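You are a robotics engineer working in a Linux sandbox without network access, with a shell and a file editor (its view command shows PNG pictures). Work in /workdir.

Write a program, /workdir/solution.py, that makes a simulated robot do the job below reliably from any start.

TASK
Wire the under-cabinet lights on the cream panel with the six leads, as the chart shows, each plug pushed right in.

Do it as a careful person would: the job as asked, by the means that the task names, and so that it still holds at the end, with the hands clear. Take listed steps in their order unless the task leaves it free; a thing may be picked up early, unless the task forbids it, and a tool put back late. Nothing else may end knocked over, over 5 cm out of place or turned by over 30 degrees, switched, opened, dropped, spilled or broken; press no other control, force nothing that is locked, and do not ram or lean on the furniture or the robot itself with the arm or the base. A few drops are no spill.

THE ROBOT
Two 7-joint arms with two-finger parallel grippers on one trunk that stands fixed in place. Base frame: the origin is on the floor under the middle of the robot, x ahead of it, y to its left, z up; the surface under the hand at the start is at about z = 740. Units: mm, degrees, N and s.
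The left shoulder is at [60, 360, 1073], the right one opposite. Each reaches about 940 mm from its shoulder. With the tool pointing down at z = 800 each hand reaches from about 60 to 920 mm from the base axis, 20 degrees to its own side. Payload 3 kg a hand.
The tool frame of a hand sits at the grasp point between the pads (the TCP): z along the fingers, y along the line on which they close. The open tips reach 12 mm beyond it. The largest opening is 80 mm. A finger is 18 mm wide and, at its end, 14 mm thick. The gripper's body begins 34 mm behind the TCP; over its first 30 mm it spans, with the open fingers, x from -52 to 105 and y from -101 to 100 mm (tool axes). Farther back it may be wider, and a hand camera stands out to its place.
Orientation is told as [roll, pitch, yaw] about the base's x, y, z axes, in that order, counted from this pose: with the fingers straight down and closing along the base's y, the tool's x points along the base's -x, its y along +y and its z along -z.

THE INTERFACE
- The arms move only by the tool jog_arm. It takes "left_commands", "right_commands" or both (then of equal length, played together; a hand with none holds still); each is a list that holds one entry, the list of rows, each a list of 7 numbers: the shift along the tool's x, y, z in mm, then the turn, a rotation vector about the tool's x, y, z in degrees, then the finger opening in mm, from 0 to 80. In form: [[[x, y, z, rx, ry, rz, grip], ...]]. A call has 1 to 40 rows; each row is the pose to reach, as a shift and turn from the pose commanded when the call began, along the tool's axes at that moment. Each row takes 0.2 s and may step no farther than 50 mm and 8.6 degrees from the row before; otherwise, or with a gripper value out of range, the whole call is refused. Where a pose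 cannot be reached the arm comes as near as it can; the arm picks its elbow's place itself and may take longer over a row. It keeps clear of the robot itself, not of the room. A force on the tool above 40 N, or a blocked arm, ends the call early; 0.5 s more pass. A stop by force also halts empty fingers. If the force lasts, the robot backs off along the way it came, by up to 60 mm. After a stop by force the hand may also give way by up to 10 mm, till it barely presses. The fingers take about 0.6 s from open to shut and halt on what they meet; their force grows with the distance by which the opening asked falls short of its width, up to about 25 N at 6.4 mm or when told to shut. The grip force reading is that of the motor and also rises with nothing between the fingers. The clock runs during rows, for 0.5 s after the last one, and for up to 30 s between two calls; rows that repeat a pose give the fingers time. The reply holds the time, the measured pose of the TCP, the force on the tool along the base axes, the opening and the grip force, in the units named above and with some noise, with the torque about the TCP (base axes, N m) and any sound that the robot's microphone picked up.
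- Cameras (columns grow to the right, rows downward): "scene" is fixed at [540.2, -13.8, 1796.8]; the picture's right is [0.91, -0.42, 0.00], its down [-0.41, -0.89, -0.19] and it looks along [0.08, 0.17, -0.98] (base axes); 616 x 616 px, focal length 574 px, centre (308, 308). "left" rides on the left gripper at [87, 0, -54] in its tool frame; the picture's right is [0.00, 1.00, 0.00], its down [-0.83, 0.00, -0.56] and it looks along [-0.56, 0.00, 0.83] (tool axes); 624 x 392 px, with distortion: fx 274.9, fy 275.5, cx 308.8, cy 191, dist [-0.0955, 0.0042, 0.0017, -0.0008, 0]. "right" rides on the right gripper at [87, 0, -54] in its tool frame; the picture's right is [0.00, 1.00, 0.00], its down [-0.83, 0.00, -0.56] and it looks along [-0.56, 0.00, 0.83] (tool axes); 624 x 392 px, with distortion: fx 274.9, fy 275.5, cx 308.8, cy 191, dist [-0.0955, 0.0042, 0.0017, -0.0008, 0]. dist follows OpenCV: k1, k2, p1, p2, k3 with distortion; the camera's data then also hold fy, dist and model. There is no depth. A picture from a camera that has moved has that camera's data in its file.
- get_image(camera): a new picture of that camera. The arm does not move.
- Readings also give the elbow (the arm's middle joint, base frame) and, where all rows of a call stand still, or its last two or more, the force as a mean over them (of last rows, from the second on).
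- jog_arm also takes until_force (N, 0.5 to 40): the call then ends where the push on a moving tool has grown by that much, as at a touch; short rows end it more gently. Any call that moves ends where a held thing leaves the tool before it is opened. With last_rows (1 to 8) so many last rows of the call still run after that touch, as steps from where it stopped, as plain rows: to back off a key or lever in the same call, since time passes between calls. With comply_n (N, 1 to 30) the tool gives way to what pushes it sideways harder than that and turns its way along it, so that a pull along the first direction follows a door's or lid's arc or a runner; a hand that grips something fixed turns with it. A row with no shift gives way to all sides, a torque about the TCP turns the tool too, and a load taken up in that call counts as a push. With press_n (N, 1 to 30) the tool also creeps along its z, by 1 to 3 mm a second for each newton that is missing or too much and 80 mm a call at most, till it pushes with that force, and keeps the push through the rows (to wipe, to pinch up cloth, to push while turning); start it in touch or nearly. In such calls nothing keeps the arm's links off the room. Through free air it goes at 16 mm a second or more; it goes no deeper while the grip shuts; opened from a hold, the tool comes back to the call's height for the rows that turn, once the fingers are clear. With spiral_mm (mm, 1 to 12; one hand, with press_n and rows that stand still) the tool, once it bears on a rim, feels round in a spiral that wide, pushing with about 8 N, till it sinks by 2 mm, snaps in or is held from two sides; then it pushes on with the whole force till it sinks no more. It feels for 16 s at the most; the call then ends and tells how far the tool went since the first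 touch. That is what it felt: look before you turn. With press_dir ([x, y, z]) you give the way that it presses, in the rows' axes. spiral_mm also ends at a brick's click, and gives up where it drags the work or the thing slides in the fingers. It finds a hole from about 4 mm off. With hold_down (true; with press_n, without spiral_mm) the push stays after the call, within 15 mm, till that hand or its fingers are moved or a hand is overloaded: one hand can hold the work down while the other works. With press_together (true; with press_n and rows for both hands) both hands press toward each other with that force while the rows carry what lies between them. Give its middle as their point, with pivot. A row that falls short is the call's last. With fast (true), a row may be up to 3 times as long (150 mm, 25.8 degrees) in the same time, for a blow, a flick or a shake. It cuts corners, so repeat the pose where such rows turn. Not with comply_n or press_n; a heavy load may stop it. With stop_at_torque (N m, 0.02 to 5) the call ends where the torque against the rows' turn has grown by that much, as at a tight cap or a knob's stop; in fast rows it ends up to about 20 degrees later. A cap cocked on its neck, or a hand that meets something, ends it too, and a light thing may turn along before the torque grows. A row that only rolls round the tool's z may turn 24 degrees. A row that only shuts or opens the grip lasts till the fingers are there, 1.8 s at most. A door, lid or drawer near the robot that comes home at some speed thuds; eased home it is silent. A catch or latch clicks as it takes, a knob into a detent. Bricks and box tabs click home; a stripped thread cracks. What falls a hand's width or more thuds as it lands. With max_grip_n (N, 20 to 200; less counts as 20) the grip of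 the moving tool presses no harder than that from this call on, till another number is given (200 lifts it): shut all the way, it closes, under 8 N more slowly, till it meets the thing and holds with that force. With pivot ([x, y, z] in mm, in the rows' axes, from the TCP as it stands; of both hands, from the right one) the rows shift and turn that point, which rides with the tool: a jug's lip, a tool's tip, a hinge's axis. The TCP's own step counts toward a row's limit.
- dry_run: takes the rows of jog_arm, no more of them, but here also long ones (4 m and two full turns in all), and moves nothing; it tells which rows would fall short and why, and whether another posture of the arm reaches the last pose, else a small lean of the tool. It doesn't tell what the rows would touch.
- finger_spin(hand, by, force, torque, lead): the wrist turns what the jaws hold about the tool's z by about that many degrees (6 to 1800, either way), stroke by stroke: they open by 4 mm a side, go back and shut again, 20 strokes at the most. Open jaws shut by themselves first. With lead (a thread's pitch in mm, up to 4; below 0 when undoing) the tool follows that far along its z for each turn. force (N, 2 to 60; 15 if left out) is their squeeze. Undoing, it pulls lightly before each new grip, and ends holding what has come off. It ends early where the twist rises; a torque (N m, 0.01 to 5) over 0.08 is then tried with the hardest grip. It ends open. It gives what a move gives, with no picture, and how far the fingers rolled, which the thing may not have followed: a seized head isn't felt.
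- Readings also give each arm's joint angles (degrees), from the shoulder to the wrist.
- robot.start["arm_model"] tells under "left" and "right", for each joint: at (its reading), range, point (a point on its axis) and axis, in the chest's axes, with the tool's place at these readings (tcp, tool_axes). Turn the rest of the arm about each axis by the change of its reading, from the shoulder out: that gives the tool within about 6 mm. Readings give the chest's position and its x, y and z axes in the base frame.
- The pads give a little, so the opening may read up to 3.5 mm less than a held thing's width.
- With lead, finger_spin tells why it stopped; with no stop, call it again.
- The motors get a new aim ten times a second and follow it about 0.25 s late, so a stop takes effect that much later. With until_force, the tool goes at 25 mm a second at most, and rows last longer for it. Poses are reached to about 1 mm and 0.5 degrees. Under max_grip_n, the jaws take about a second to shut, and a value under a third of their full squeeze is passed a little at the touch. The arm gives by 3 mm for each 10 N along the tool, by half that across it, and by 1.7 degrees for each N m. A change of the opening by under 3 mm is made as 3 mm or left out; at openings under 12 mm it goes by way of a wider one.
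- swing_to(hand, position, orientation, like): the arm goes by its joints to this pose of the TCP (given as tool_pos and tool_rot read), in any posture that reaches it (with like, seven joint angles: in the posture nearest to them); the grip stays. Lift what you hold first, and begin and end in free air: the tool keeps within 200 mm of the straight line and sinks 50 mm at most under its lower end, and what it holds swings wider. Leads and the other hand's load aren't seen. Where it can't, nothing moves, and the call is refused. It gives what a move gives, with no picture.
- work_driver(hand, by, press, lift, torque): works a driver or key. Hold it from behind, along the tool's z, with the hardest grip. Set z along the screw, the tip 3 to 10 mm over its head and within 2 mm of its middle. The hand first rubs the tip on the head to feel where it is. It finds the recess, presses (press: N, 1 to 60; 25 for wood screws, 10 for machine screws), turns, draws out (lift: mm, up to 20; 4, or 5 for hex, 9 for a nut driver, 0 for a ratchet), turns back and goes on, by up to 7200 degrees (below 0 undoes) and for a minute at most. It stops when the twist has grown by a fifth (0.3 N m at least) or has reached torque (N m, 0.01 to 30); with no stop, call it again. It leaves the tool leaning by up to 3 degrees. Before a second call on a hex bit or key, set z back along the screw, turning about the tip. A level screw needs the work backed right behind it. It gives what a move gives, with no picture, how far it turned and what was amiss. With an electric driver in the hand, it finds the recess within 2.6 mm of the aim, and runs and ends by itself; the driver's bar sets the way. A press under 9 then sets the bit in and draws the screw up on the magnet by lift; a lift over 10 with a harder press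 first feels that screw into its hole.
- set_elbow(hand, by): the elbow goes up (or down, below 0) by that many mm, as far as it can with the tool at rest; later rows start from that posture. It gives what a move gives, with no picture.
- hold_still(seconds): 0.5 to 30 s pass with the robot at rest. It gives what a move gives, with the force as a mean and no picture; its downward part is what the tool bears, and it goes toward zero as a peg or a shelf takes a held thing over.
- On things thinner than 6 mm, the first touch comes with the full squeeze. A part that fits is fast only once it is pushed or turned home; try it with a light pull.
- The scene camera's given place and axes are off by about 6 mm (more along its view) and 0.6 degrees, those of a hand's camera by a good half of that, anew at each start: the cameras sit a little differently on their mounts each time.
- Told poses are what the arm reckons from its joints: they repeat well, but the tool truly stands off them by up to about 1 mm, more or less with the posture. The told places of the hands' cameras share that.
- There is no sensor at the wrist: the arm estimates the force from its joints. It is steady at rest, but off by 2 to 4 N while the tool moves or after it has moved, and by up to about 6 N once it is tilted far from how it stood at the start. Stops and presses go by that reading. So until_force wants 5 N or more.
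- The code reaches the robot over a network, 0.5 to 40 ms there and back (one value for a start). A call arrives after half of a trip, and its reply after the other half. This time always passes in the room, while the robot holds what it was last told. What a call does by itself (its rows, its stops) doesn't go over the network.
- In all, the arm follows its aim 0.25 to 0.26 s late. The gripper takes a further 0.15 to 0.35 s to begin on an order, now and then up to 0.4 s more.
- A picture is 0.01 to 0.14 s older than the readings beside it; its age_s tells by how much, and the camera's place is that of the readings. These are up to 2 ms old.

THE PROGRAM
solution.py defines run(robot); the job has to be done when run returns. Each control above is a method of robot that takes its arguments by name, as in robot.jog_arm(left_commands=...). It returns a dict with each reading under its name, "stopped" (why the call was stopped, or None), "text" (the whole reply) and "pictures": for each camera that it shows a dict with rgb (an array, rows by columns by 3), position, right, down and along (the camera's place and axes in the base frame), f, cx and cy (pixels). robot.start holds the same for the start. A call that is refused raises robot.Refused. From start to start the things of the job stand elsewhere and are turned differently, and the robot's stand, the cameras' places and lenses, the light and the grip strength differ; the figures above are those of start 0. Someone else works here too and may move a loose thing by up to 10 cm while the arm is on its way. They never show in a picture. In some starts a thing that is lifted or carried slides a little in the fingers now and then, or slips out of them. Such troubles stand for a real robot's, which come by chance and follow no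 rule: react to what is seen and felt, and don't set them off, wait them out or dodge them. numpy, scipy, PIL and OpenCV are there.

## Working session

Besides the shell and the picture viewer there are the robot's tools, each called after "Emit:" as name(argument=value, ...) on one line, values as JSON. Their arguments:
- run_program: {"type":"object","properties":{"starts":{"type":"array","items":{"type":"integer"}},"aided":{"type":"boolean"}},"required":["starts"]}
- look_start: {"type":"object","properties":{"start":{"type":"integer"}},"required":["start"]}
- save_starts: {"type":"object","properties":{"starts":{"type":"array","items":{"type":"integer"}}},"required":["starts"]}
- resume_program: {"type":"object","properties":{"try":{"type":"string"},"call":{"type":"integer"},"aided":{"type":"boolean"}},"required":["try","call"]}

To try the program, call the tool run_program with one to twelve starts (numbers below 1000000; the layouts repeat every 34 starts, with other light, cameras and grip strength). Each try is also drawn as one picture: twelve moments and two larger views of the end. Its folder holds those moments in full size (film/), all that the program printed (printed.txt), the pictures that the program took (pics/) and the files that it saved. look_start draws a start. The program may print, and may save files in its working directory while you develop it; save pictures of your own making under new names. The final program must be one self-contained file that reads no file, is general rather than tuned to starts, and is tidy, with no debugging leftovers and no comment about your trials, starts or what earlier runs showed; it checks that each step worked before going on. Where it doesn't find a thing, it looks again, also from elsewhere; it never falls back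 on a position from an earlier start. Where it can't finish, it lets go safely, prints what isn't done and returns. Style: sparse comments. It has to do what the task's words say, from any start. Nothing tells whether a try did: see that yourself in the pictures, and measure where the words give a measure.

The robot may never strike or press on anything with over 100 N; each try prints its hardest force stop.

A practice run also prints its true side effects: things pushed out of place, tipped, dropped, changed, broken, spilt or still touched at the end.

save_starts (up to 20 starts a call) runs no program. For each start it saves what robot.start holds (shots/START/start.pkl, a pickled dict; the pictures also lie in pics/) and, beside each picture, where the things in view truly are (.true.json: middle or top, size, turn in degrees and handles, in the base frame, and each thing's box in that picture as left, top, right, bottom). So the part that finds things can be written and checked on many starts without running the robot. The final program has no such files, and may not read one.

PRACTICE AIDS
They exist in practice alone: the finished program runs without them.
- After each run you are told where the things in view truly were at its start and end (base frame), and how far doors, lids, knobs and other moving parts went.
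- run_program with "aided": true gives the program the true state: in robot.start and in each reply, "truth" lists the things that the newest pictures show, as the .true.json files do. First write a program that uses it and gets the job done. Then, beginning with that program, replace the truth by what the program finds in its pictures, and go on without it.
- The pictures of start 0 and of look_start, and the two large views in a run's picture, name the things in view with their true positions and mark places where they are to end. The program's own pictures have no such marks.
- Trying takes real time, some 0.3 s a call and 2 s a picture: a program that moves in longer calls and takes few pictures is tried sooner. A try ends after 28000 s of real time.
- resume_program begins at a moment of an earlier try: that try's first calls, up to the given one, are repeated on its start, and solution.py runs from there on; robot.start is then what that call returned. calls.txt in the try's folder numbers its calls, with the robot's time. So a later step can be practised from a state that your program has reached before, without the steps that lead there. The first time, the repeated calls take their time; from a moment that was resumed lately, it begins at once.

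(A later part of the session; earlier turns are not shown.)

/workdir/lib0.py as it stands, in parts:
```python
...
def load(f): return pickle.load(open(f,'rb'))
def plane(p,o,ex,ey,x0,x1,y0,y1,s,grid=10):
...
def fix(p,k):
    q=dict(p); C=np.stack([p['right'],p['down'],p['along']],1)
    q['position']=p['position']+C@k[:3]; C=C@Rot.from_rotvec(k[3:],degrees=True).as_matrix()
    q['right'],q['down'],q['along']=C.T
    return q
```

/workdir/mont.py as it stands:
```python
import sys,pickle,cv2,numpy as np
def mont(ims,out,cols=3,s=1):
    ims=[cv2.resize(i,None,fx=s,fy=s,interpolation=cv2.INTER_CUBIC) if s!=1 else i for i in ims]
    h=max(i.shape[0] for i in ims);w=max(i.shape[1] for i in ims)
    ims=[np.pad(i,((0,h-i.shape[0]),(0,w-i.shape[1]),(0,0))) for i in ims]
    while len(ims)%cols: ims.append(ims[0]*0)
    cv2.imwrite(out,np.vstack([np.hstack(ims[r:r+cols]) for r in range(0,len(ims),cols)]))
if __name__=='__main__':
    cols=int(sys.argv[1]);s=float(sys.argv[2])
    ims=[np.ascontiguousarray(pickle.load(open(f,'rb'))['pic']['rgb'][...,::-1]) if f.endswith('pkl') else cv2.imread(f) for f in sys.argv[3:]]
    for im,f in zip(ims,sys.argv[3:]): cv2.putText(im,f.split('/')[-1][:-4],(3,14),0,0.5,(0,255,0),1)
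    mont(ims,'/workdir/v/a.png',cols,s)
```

View /workdir/v/b.png

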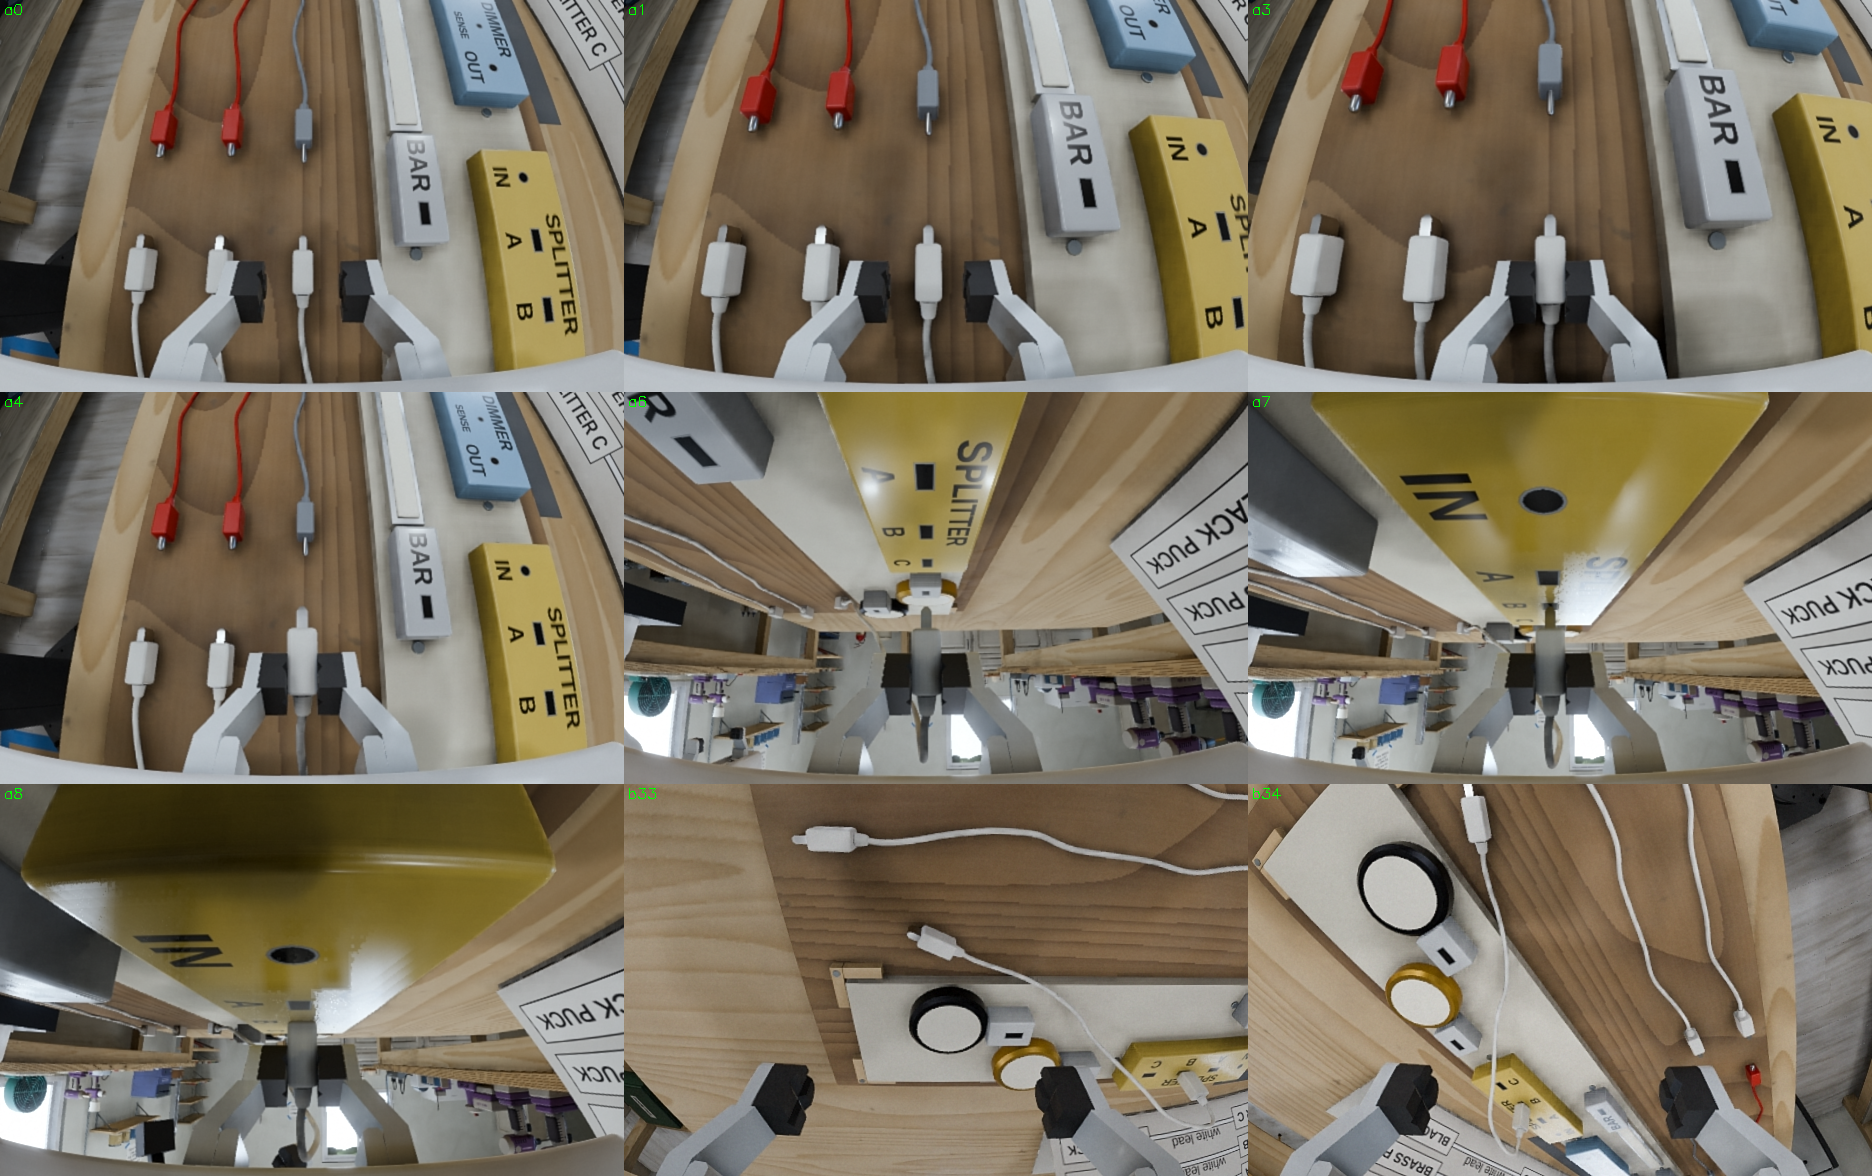

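View /workdir/v/a.png

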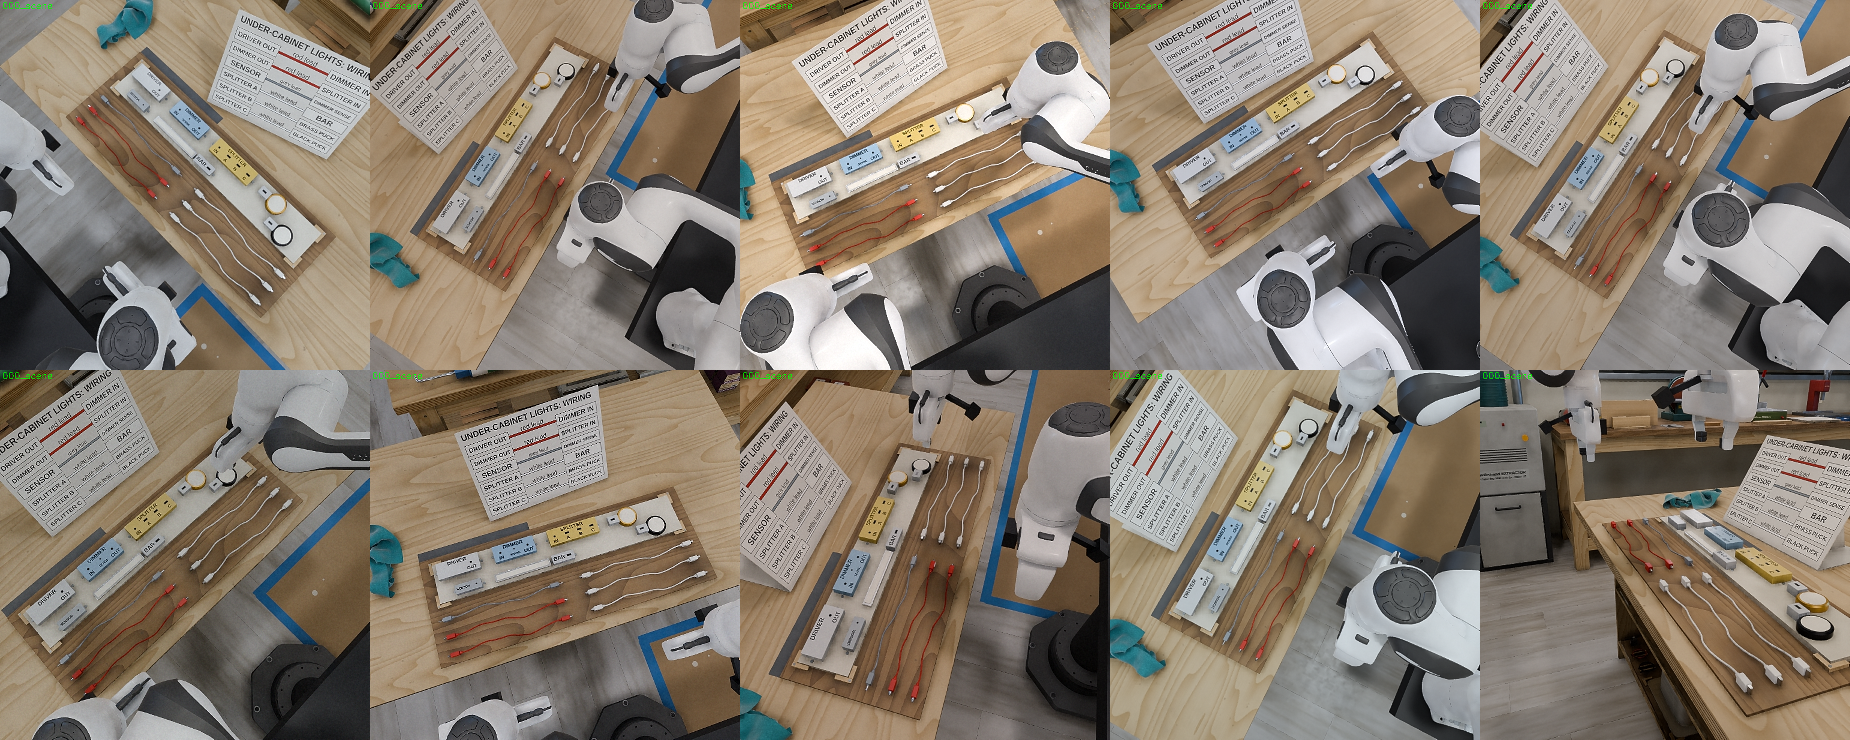

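```bash
cd /workdir; python3 -c "
from lib0 import *
for i in range(34):
    s=load(f'shots/{i}/start.pkl')
    print(i,*[np.round(s[h+k]).astype(int).tolist() for h in ('left','right') for k in ('_tool_pos','_tool_rot','_joint angles')],round(s['pictures']['left']['f']),s['pictures']['left']['rgb'].shape[:2])
"; cat runs/009_start4/printed.txt | tail -5 | cut -c1-300
```

```text
0 [475, 475, 990] [0, 0, 0] [-18, -14, 2, 147, 1, 47, -16] [545, -15, 1013] [0, 0, 0] [31, 11, 4, 113, -1, 56, 36] 275 (392, 624)
1 [440, 337, 1058] [0, 0, 0] [2, -29, 1, 150, 1, 59, 3] [409, -43, 1093] [0, 0, 0] [32, -14, 9, 131, 2, 63, 40] 275 (392, 624)
2 [434, 313, 1002] [0, 0, 0] [2, -25, 5, 155, 3, 50, 5] [523, -68, 1003] [0, 0, 0] [28, 4, 5, 124, 0, 52, 33] 275 (392, 624)
3 [489, 417, 1084] [0, 0, 0] [-6, -20, -2, 138, -1, 62, -7] [676, -141, 998] [0, 0, 0] [16, 22, 4, 99, -2, 59, 21] 275 (392, 624)
4 [508, 445, 996] [0, 0, 0] [-12, -10, 1, 142, 0, 48, -11] [671, -9, 1007] [0, 0, 0] [26, 31, 5, 84, -3, 65, 31] 275 (392, 624)
5 [420, 338, 1096] [0, 0, 0] [2, -35, 1, 148, 0, 67, 3] [484, -37, 1015] [0, 0, 0] [33, 1, 5, 126, 0, 53, 38] 275 (392, 624)
6 [428, 298, 1095] [0, 0, 0] [5, -32, 4, 146, 3, 66, 7] [554, -9, 1005] [0, 0, 0] [31, 14, 5, 111, -1, 56, 36] 275 (392, 624)
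7 [462, 450, 1094] [0, 0, 0] [-14, -25, 1, 141, 0, 64, -13] [679, -118, 1067] [0, 0, 0] [18, 21, 5, 91, -2, 68, 22] 275 (392, 624)
8 [431, 343, 1072] [0, 0, 0] [2, -32, 0, 149, 0, 62, 2] [524, -108, 1094] [0, 0, 0] [24, -4, 5, 120, 0, 64, 28] 275 (392, 624)
9 [422, 390, 1016] [0, 0, 0] [-6, -29, 2, 156, 1, 53, -6] [581, 14, 1051] [0, 0, 0] [32, 17, 4, 99, -2, 64, 37] 275 (392, 624)
10 [383, 382, 1018] [0, 0, 0] [-7, -38, 4, 162, 3, 56, -6] [407, -55, 1056] [0, 0, 0] [35, -14, 6, 136, 2, 58, 40] 275 (392, 624)
11 [415, 330, 1067] [0, 0, 0] [3, -34, 2, 152, 1, 62, 4] [680, -16, 1037] [0, 0, 0] [26, 31, 4, 80, -2, 69, 30] 275 (392, 624)
12 [410, 323, 1092] [0, 0, 0] [4, -36, 2, 150, 1, 66, 5] [599, -45, 1075] [0, 0, 0] [25, 13, 6, 101, -1, 66, 31] 275 (392, 624)
13 [480, 392, 995] [0, 0, 0] [-7, -16, 2, 148, 1, 48, -5] [625, -8, 1076] [0, 0, 0] [27, 21, 6, 90, -2, 70, 33] 275 (392, 624)
14 [432, 388, 1008] [0, 0, 0] [-6, -26, 2, 155, 1, 51, -5] [482, -60, 996] [0, 0, 0] [31, 0, 4, 130, 0, 50, 36] 275 (392, 624)
15 [390, 369, 1088] [0, 0, 0] [0, -41, -2, 153, -1, 68, -1] [636, -25, 1038] [0, 0, 0] [26, 22, 5, 93, -2, 65, 32] 275 (392, 624)
16 [471, 442, 1006] [0, 0, 0] [-13, -17, 2, 148, 1, 50, -12] [592, -30, 1068] [0, 0, 0] [27, 14, 5, 101, -1, 65, 33] 275 (392, 624)
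17 [464, 425, 995] [0, 0, 0] [-11, -18, 2, 150, 1, 48, -10] [565, -28, 1088] [0, 0, 0] [29, 9, 5, 104, -1, 66, 34] 275 (392, 624)
18 [474, 473, 997] [0, 0, 0] [-16, -15, 1, 147, 0, 48, -16] [485, -20, 1040] [0, 0, 0] [34, 1, 5, 122, 0, 57, 39] 275 (392, 624)
19 [423, 346, 1045] [0, 0, 0] [2, -31, 0, 154, 0, 58, 2] [565, -106, 1075] [0, 0, 0] [22, 3, 4, 114, 0, 63, 27] 275 (392, 624)
20 [433, 364, 1096] [0, 0, 0] [1, -32, -2, 146, -1, 66, 0] [408, -38, 1052] [0, 0, 0] [37, -11, 6, 134, 1, 57, 42] 275 (392, 624)
21 [399, 347, 1066] [0, 0, 0] [2, -38, 0, 155, 0, 63, 2] [409, -37, 1079] [0, 0, 0] [37, -13, 6, 132, 1, 61, 42] 275 (392, 624)
22 [508, 432, 1019] [0, 0, 0] [-11, -12, 2, 141, 0, 52, -10] [483, -42, 997] [0, 0, 0] [32, 2, 5, 128, 0, 50, 37] 275 (392, 624)
23 [446, 393, 1013] [0, 0, 0] [-6, -24, 1, 152, 0, 51, -5] [409, -36, 1095] [0, 0, 0] [33, -14, 9, 130, 2, 64, 41] 275 (392, 624)
24 [481, 418, 1039] [0, 0, 0] [-11, -19, 3, 144, 1, 55, -9] [481, -66, 1028] [0, 0, 0] [31, -3, 4, 129, 0, 54, 35] 275 (392, 624)
25 [464, 465, 1072] [0, 0, 0] [-14, -23, 0, 142, 0, 61, -14] [634, 14, 1008] [0, 0, 0] [30, 27, 4, 90, -2, 63, 34] 275 (392, 624)
26 [451, 423, 992] [0, 0, 0] [-11, -20, 2, 153, 1, 48, -10] [633, -35, 1063] [0, 0, 0] [26, 20, 4, 93, -2, 67, 31] 275 (392, 624)
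27 [405, 426, 1096] [0, 0, 0] [-10, -37, -1, 150, -1, 67, -10] [485, 1, 1034] [0, 0, 0] [35, 4, 6, 120, 0, 57, 41] 275 (392, 624)
28 [379, 377, 1089] [0, 0, 0] [-2, -43, -1, 155, -1, 69, -2] [482, -58, 1041] [0, 0, 0] [31, -3, 5, 127, 0, 56, 36] 275 (392, 624)
29 [512, 476, 1048] [0, 0, 0] [-16, -12, 2, 136, 0, 56, -15] [479, -78, 1041] [0, 0, 0] [29, -5, 5, 129, 1, 56, 34] 275 (392, 624)
30 [464, 362, 1074] [0, 0, 0] [1, -25, -1, 144, -1, 61, 0] [621, -9, 1066] [0, 0, 0] [29, 20, 4, 92, -2, 68, 33] 275 (392, 624)
31 [474, 388, 1023] [0, 0, 0] [-4, -20, 0, 147, 0, 52, -4] [511, -68, 989] [0, 0, 0] [28, 4, 5, 127, 0, 49, 33] 275 (392, 624)
32 [454, 306, 1042] [0, 0, 0] [4, -24, 4, 148, 2, 56, 6] [483, -40, 1033] [0, 0, 0] [29, 0, 8, 125, 0, 56, 37] 275 (392, 624)
33 [400, 338, 1003] [0, 0, 0] [0, -32, 4, 161, 3, 52, 1] [569, -118, 1053] [0, 0, 0] [21, 4, 5, 117, 0, 60, 26] 275 (392, 624)
           ~~~~~~~~~~~~^^
Refused: 80.1 is not a number from 0 to 80
```

```bash
cd /workdir; cat > t1.py <<'E'
from lib0 import *
e,X=load('ba1_0.pkl')
def V(i):
    d=load(f'runs/009_start0/a{i}.pkl'); return fix(d['pic'],e[:6] if i<7 else e[6:])
from mont import mont
ims=[]
# vertical cuts to read heights: plane x=const seen from the robot side
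ims.append(plane(V(10),[758,0,0],[0,1,0],[0,0,-1],-230,-100,-800,-740,5))
ims.append(plane(V(10),[815,0,0],[0,1,0],[0,0,-1],-150,-20,-800,-740,5))
ims.append(plane(V(3),[732,0,0],[0,1,0],[0,0,-1],280,410,-800,-740,5))
for z in (766,770,774):
    ims.append(plane(V(4),[0,0,z],[1,0,0],[0,-1,0],710,840,-370,-310,5))
for z in (766,770,774):
    ims.append(plane(V(3),[0,0,z],[1,0,0],[0,-1,0],710,840,-370,-310,5))
for z in (770,774,778):
    ims.append(plane(V(11),[0,0,z],[0,1,0],[1,0,0],-220,-90,722,792,5))
for z in (770,774,778):
    ims.append(plane(V(7),[0,0,z],[0,1,0],[1,0,0],-220,-90,722,792,5))
mont(ims,'v/a.png',3)
E
python3 t1.py
```

```text
(no output)
```

View /workdir/v/a.png

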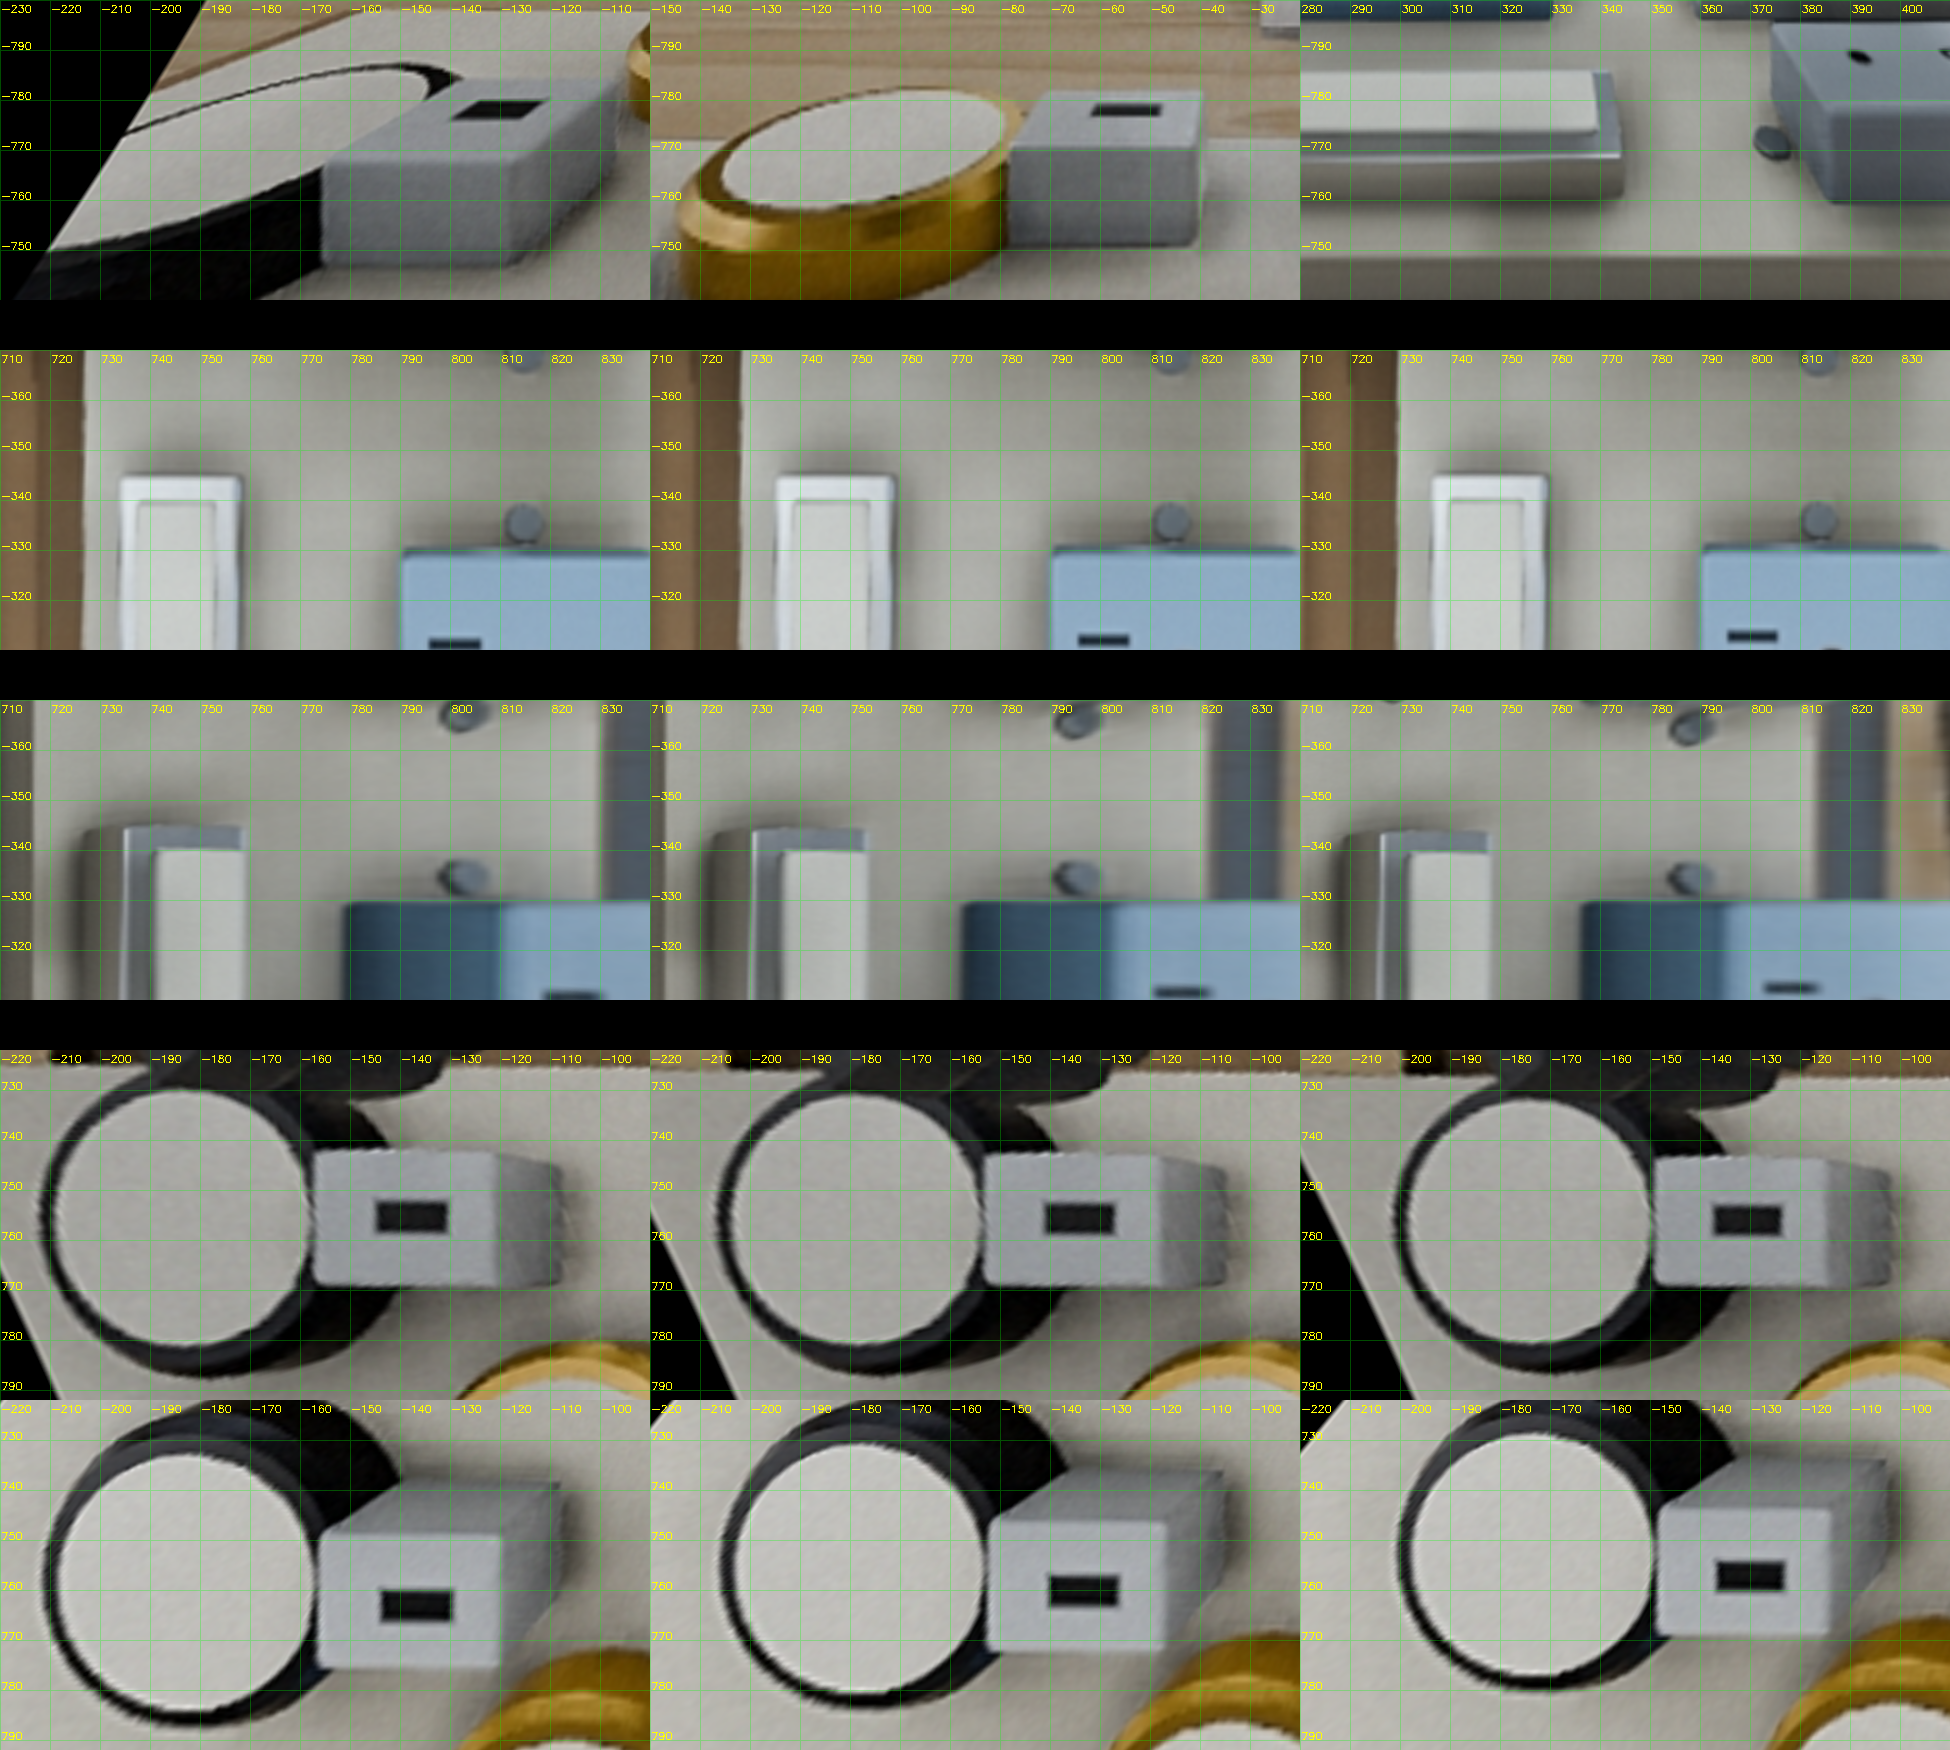

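```bash
cd /workdir; cat > t2.py <<'E'
from lib0 import *
from mont import mont
ims=[]
for f,box in [('runs/007_start0/a1.pkl',(70,40,380,330)),('runs/008_start0/b33.pkl',(140,10,450,300)),('runs/009_start8/a2.pkl',(0,30,310,320)),('runs/009_start22/a2.pkl',(0,30,310,320))]:
    im=load(f)['pic']['rgb'][box[1]:box[3],box[0]:box[2]].astype(np.float32)+4
    L=np.log(cv2.GaussianBlur(im,(0,0),.6))
    g=lambda a,lo,hi: cv2.cvtColor((np.clip((a-lo)/(hi-lo),0,1)*255).astype(np.uint8),cv2.COLOR_GRAY2BGR)
    ims+=[np.clip(im-4,0,255).astype(np.uint8)[...,::-1],g(L[...,2]-L[...,0],-.9,.3),g(L[...,0]-L[...,1],0,1.6),g(im[...,2]-.55*im[...,0],-30,100)]
mont(ims,'v/a.png',4,1.5)
E
python3 t2.py
```

```text
(no output)
```

View /workdir/v/a.png

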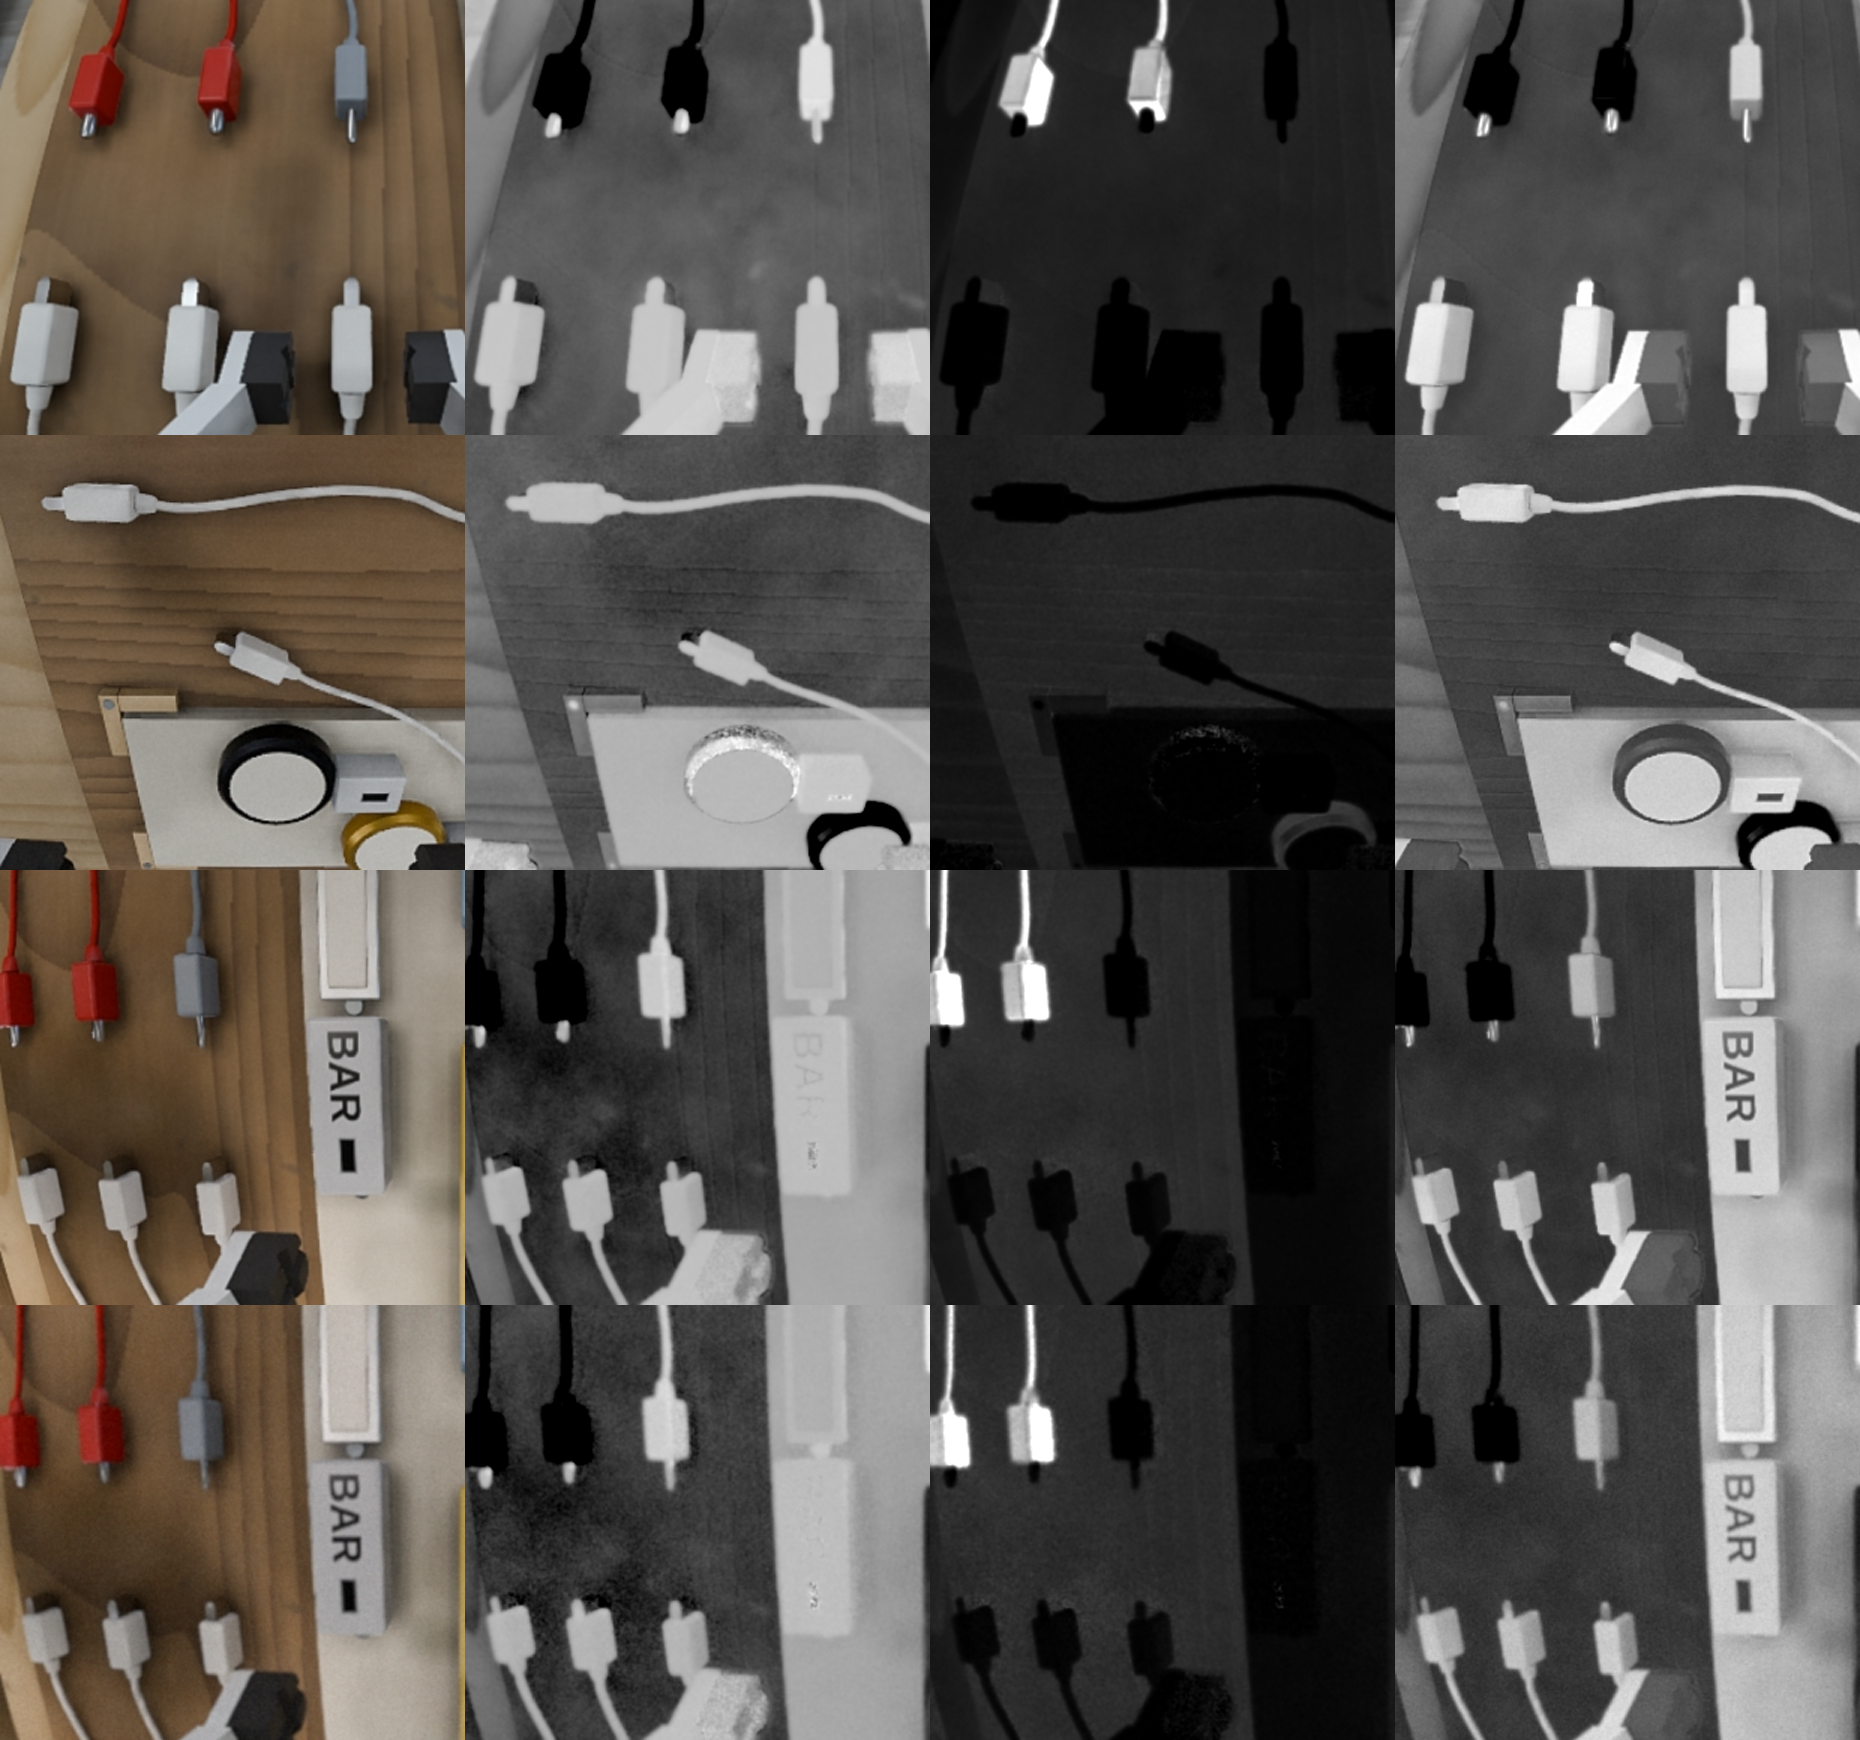

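```bash
cd /workdir; df -h . | tail -1; ls runs/007_start0/pics | head -8; cat runs/007_start0/pics/$(ls runs/007_start0/pics | grep json | sed -n 5p); echo; head -12 runs/007_start0/calls.txt | cut -c1-200; du -sh runs/007_start0/*| sort -h | tail -3
```

```text
/dev/vda        252G  1.8G   80G   3% /
000_left.json
000_left.png
000_right.json
000_right.png
000_scene.json
000_scene.png
005_left.json
005_left.png
{"position": [674.5, 81.9, 884.9], "right": [1.0, -0.003, -0.0034], "down": [-0.0039, -0.9527, -0.3038], "along": [-0.0023, 0.3038, -0.9527], "f": 274.9, "cx": 308.8, "cy": 191.0, "fy": 275.5, "dist": [-0.0955, 0.0042, 0.0017, -0.0008, 0], "model": "radial", "age_s": 0.042}
1 2.2 s jog_arm
2 5.3 s jog_arm
3 7.8 s jog_arm
4 7.9 s get_image
5 9.2 s jog_arm
6 9.2 s get_image
7 11.0 s jog_arm
8 11.9 s jog_arm
9 11.9 s get_image
10 13.2 s jog_arm
11 13.3 s get_image
12 14.6 s jog_arm
1.2M	runs/007_start0/film.png
2.8M	runs/007_start0/film
6.1M	runs/007_start0/pics
```

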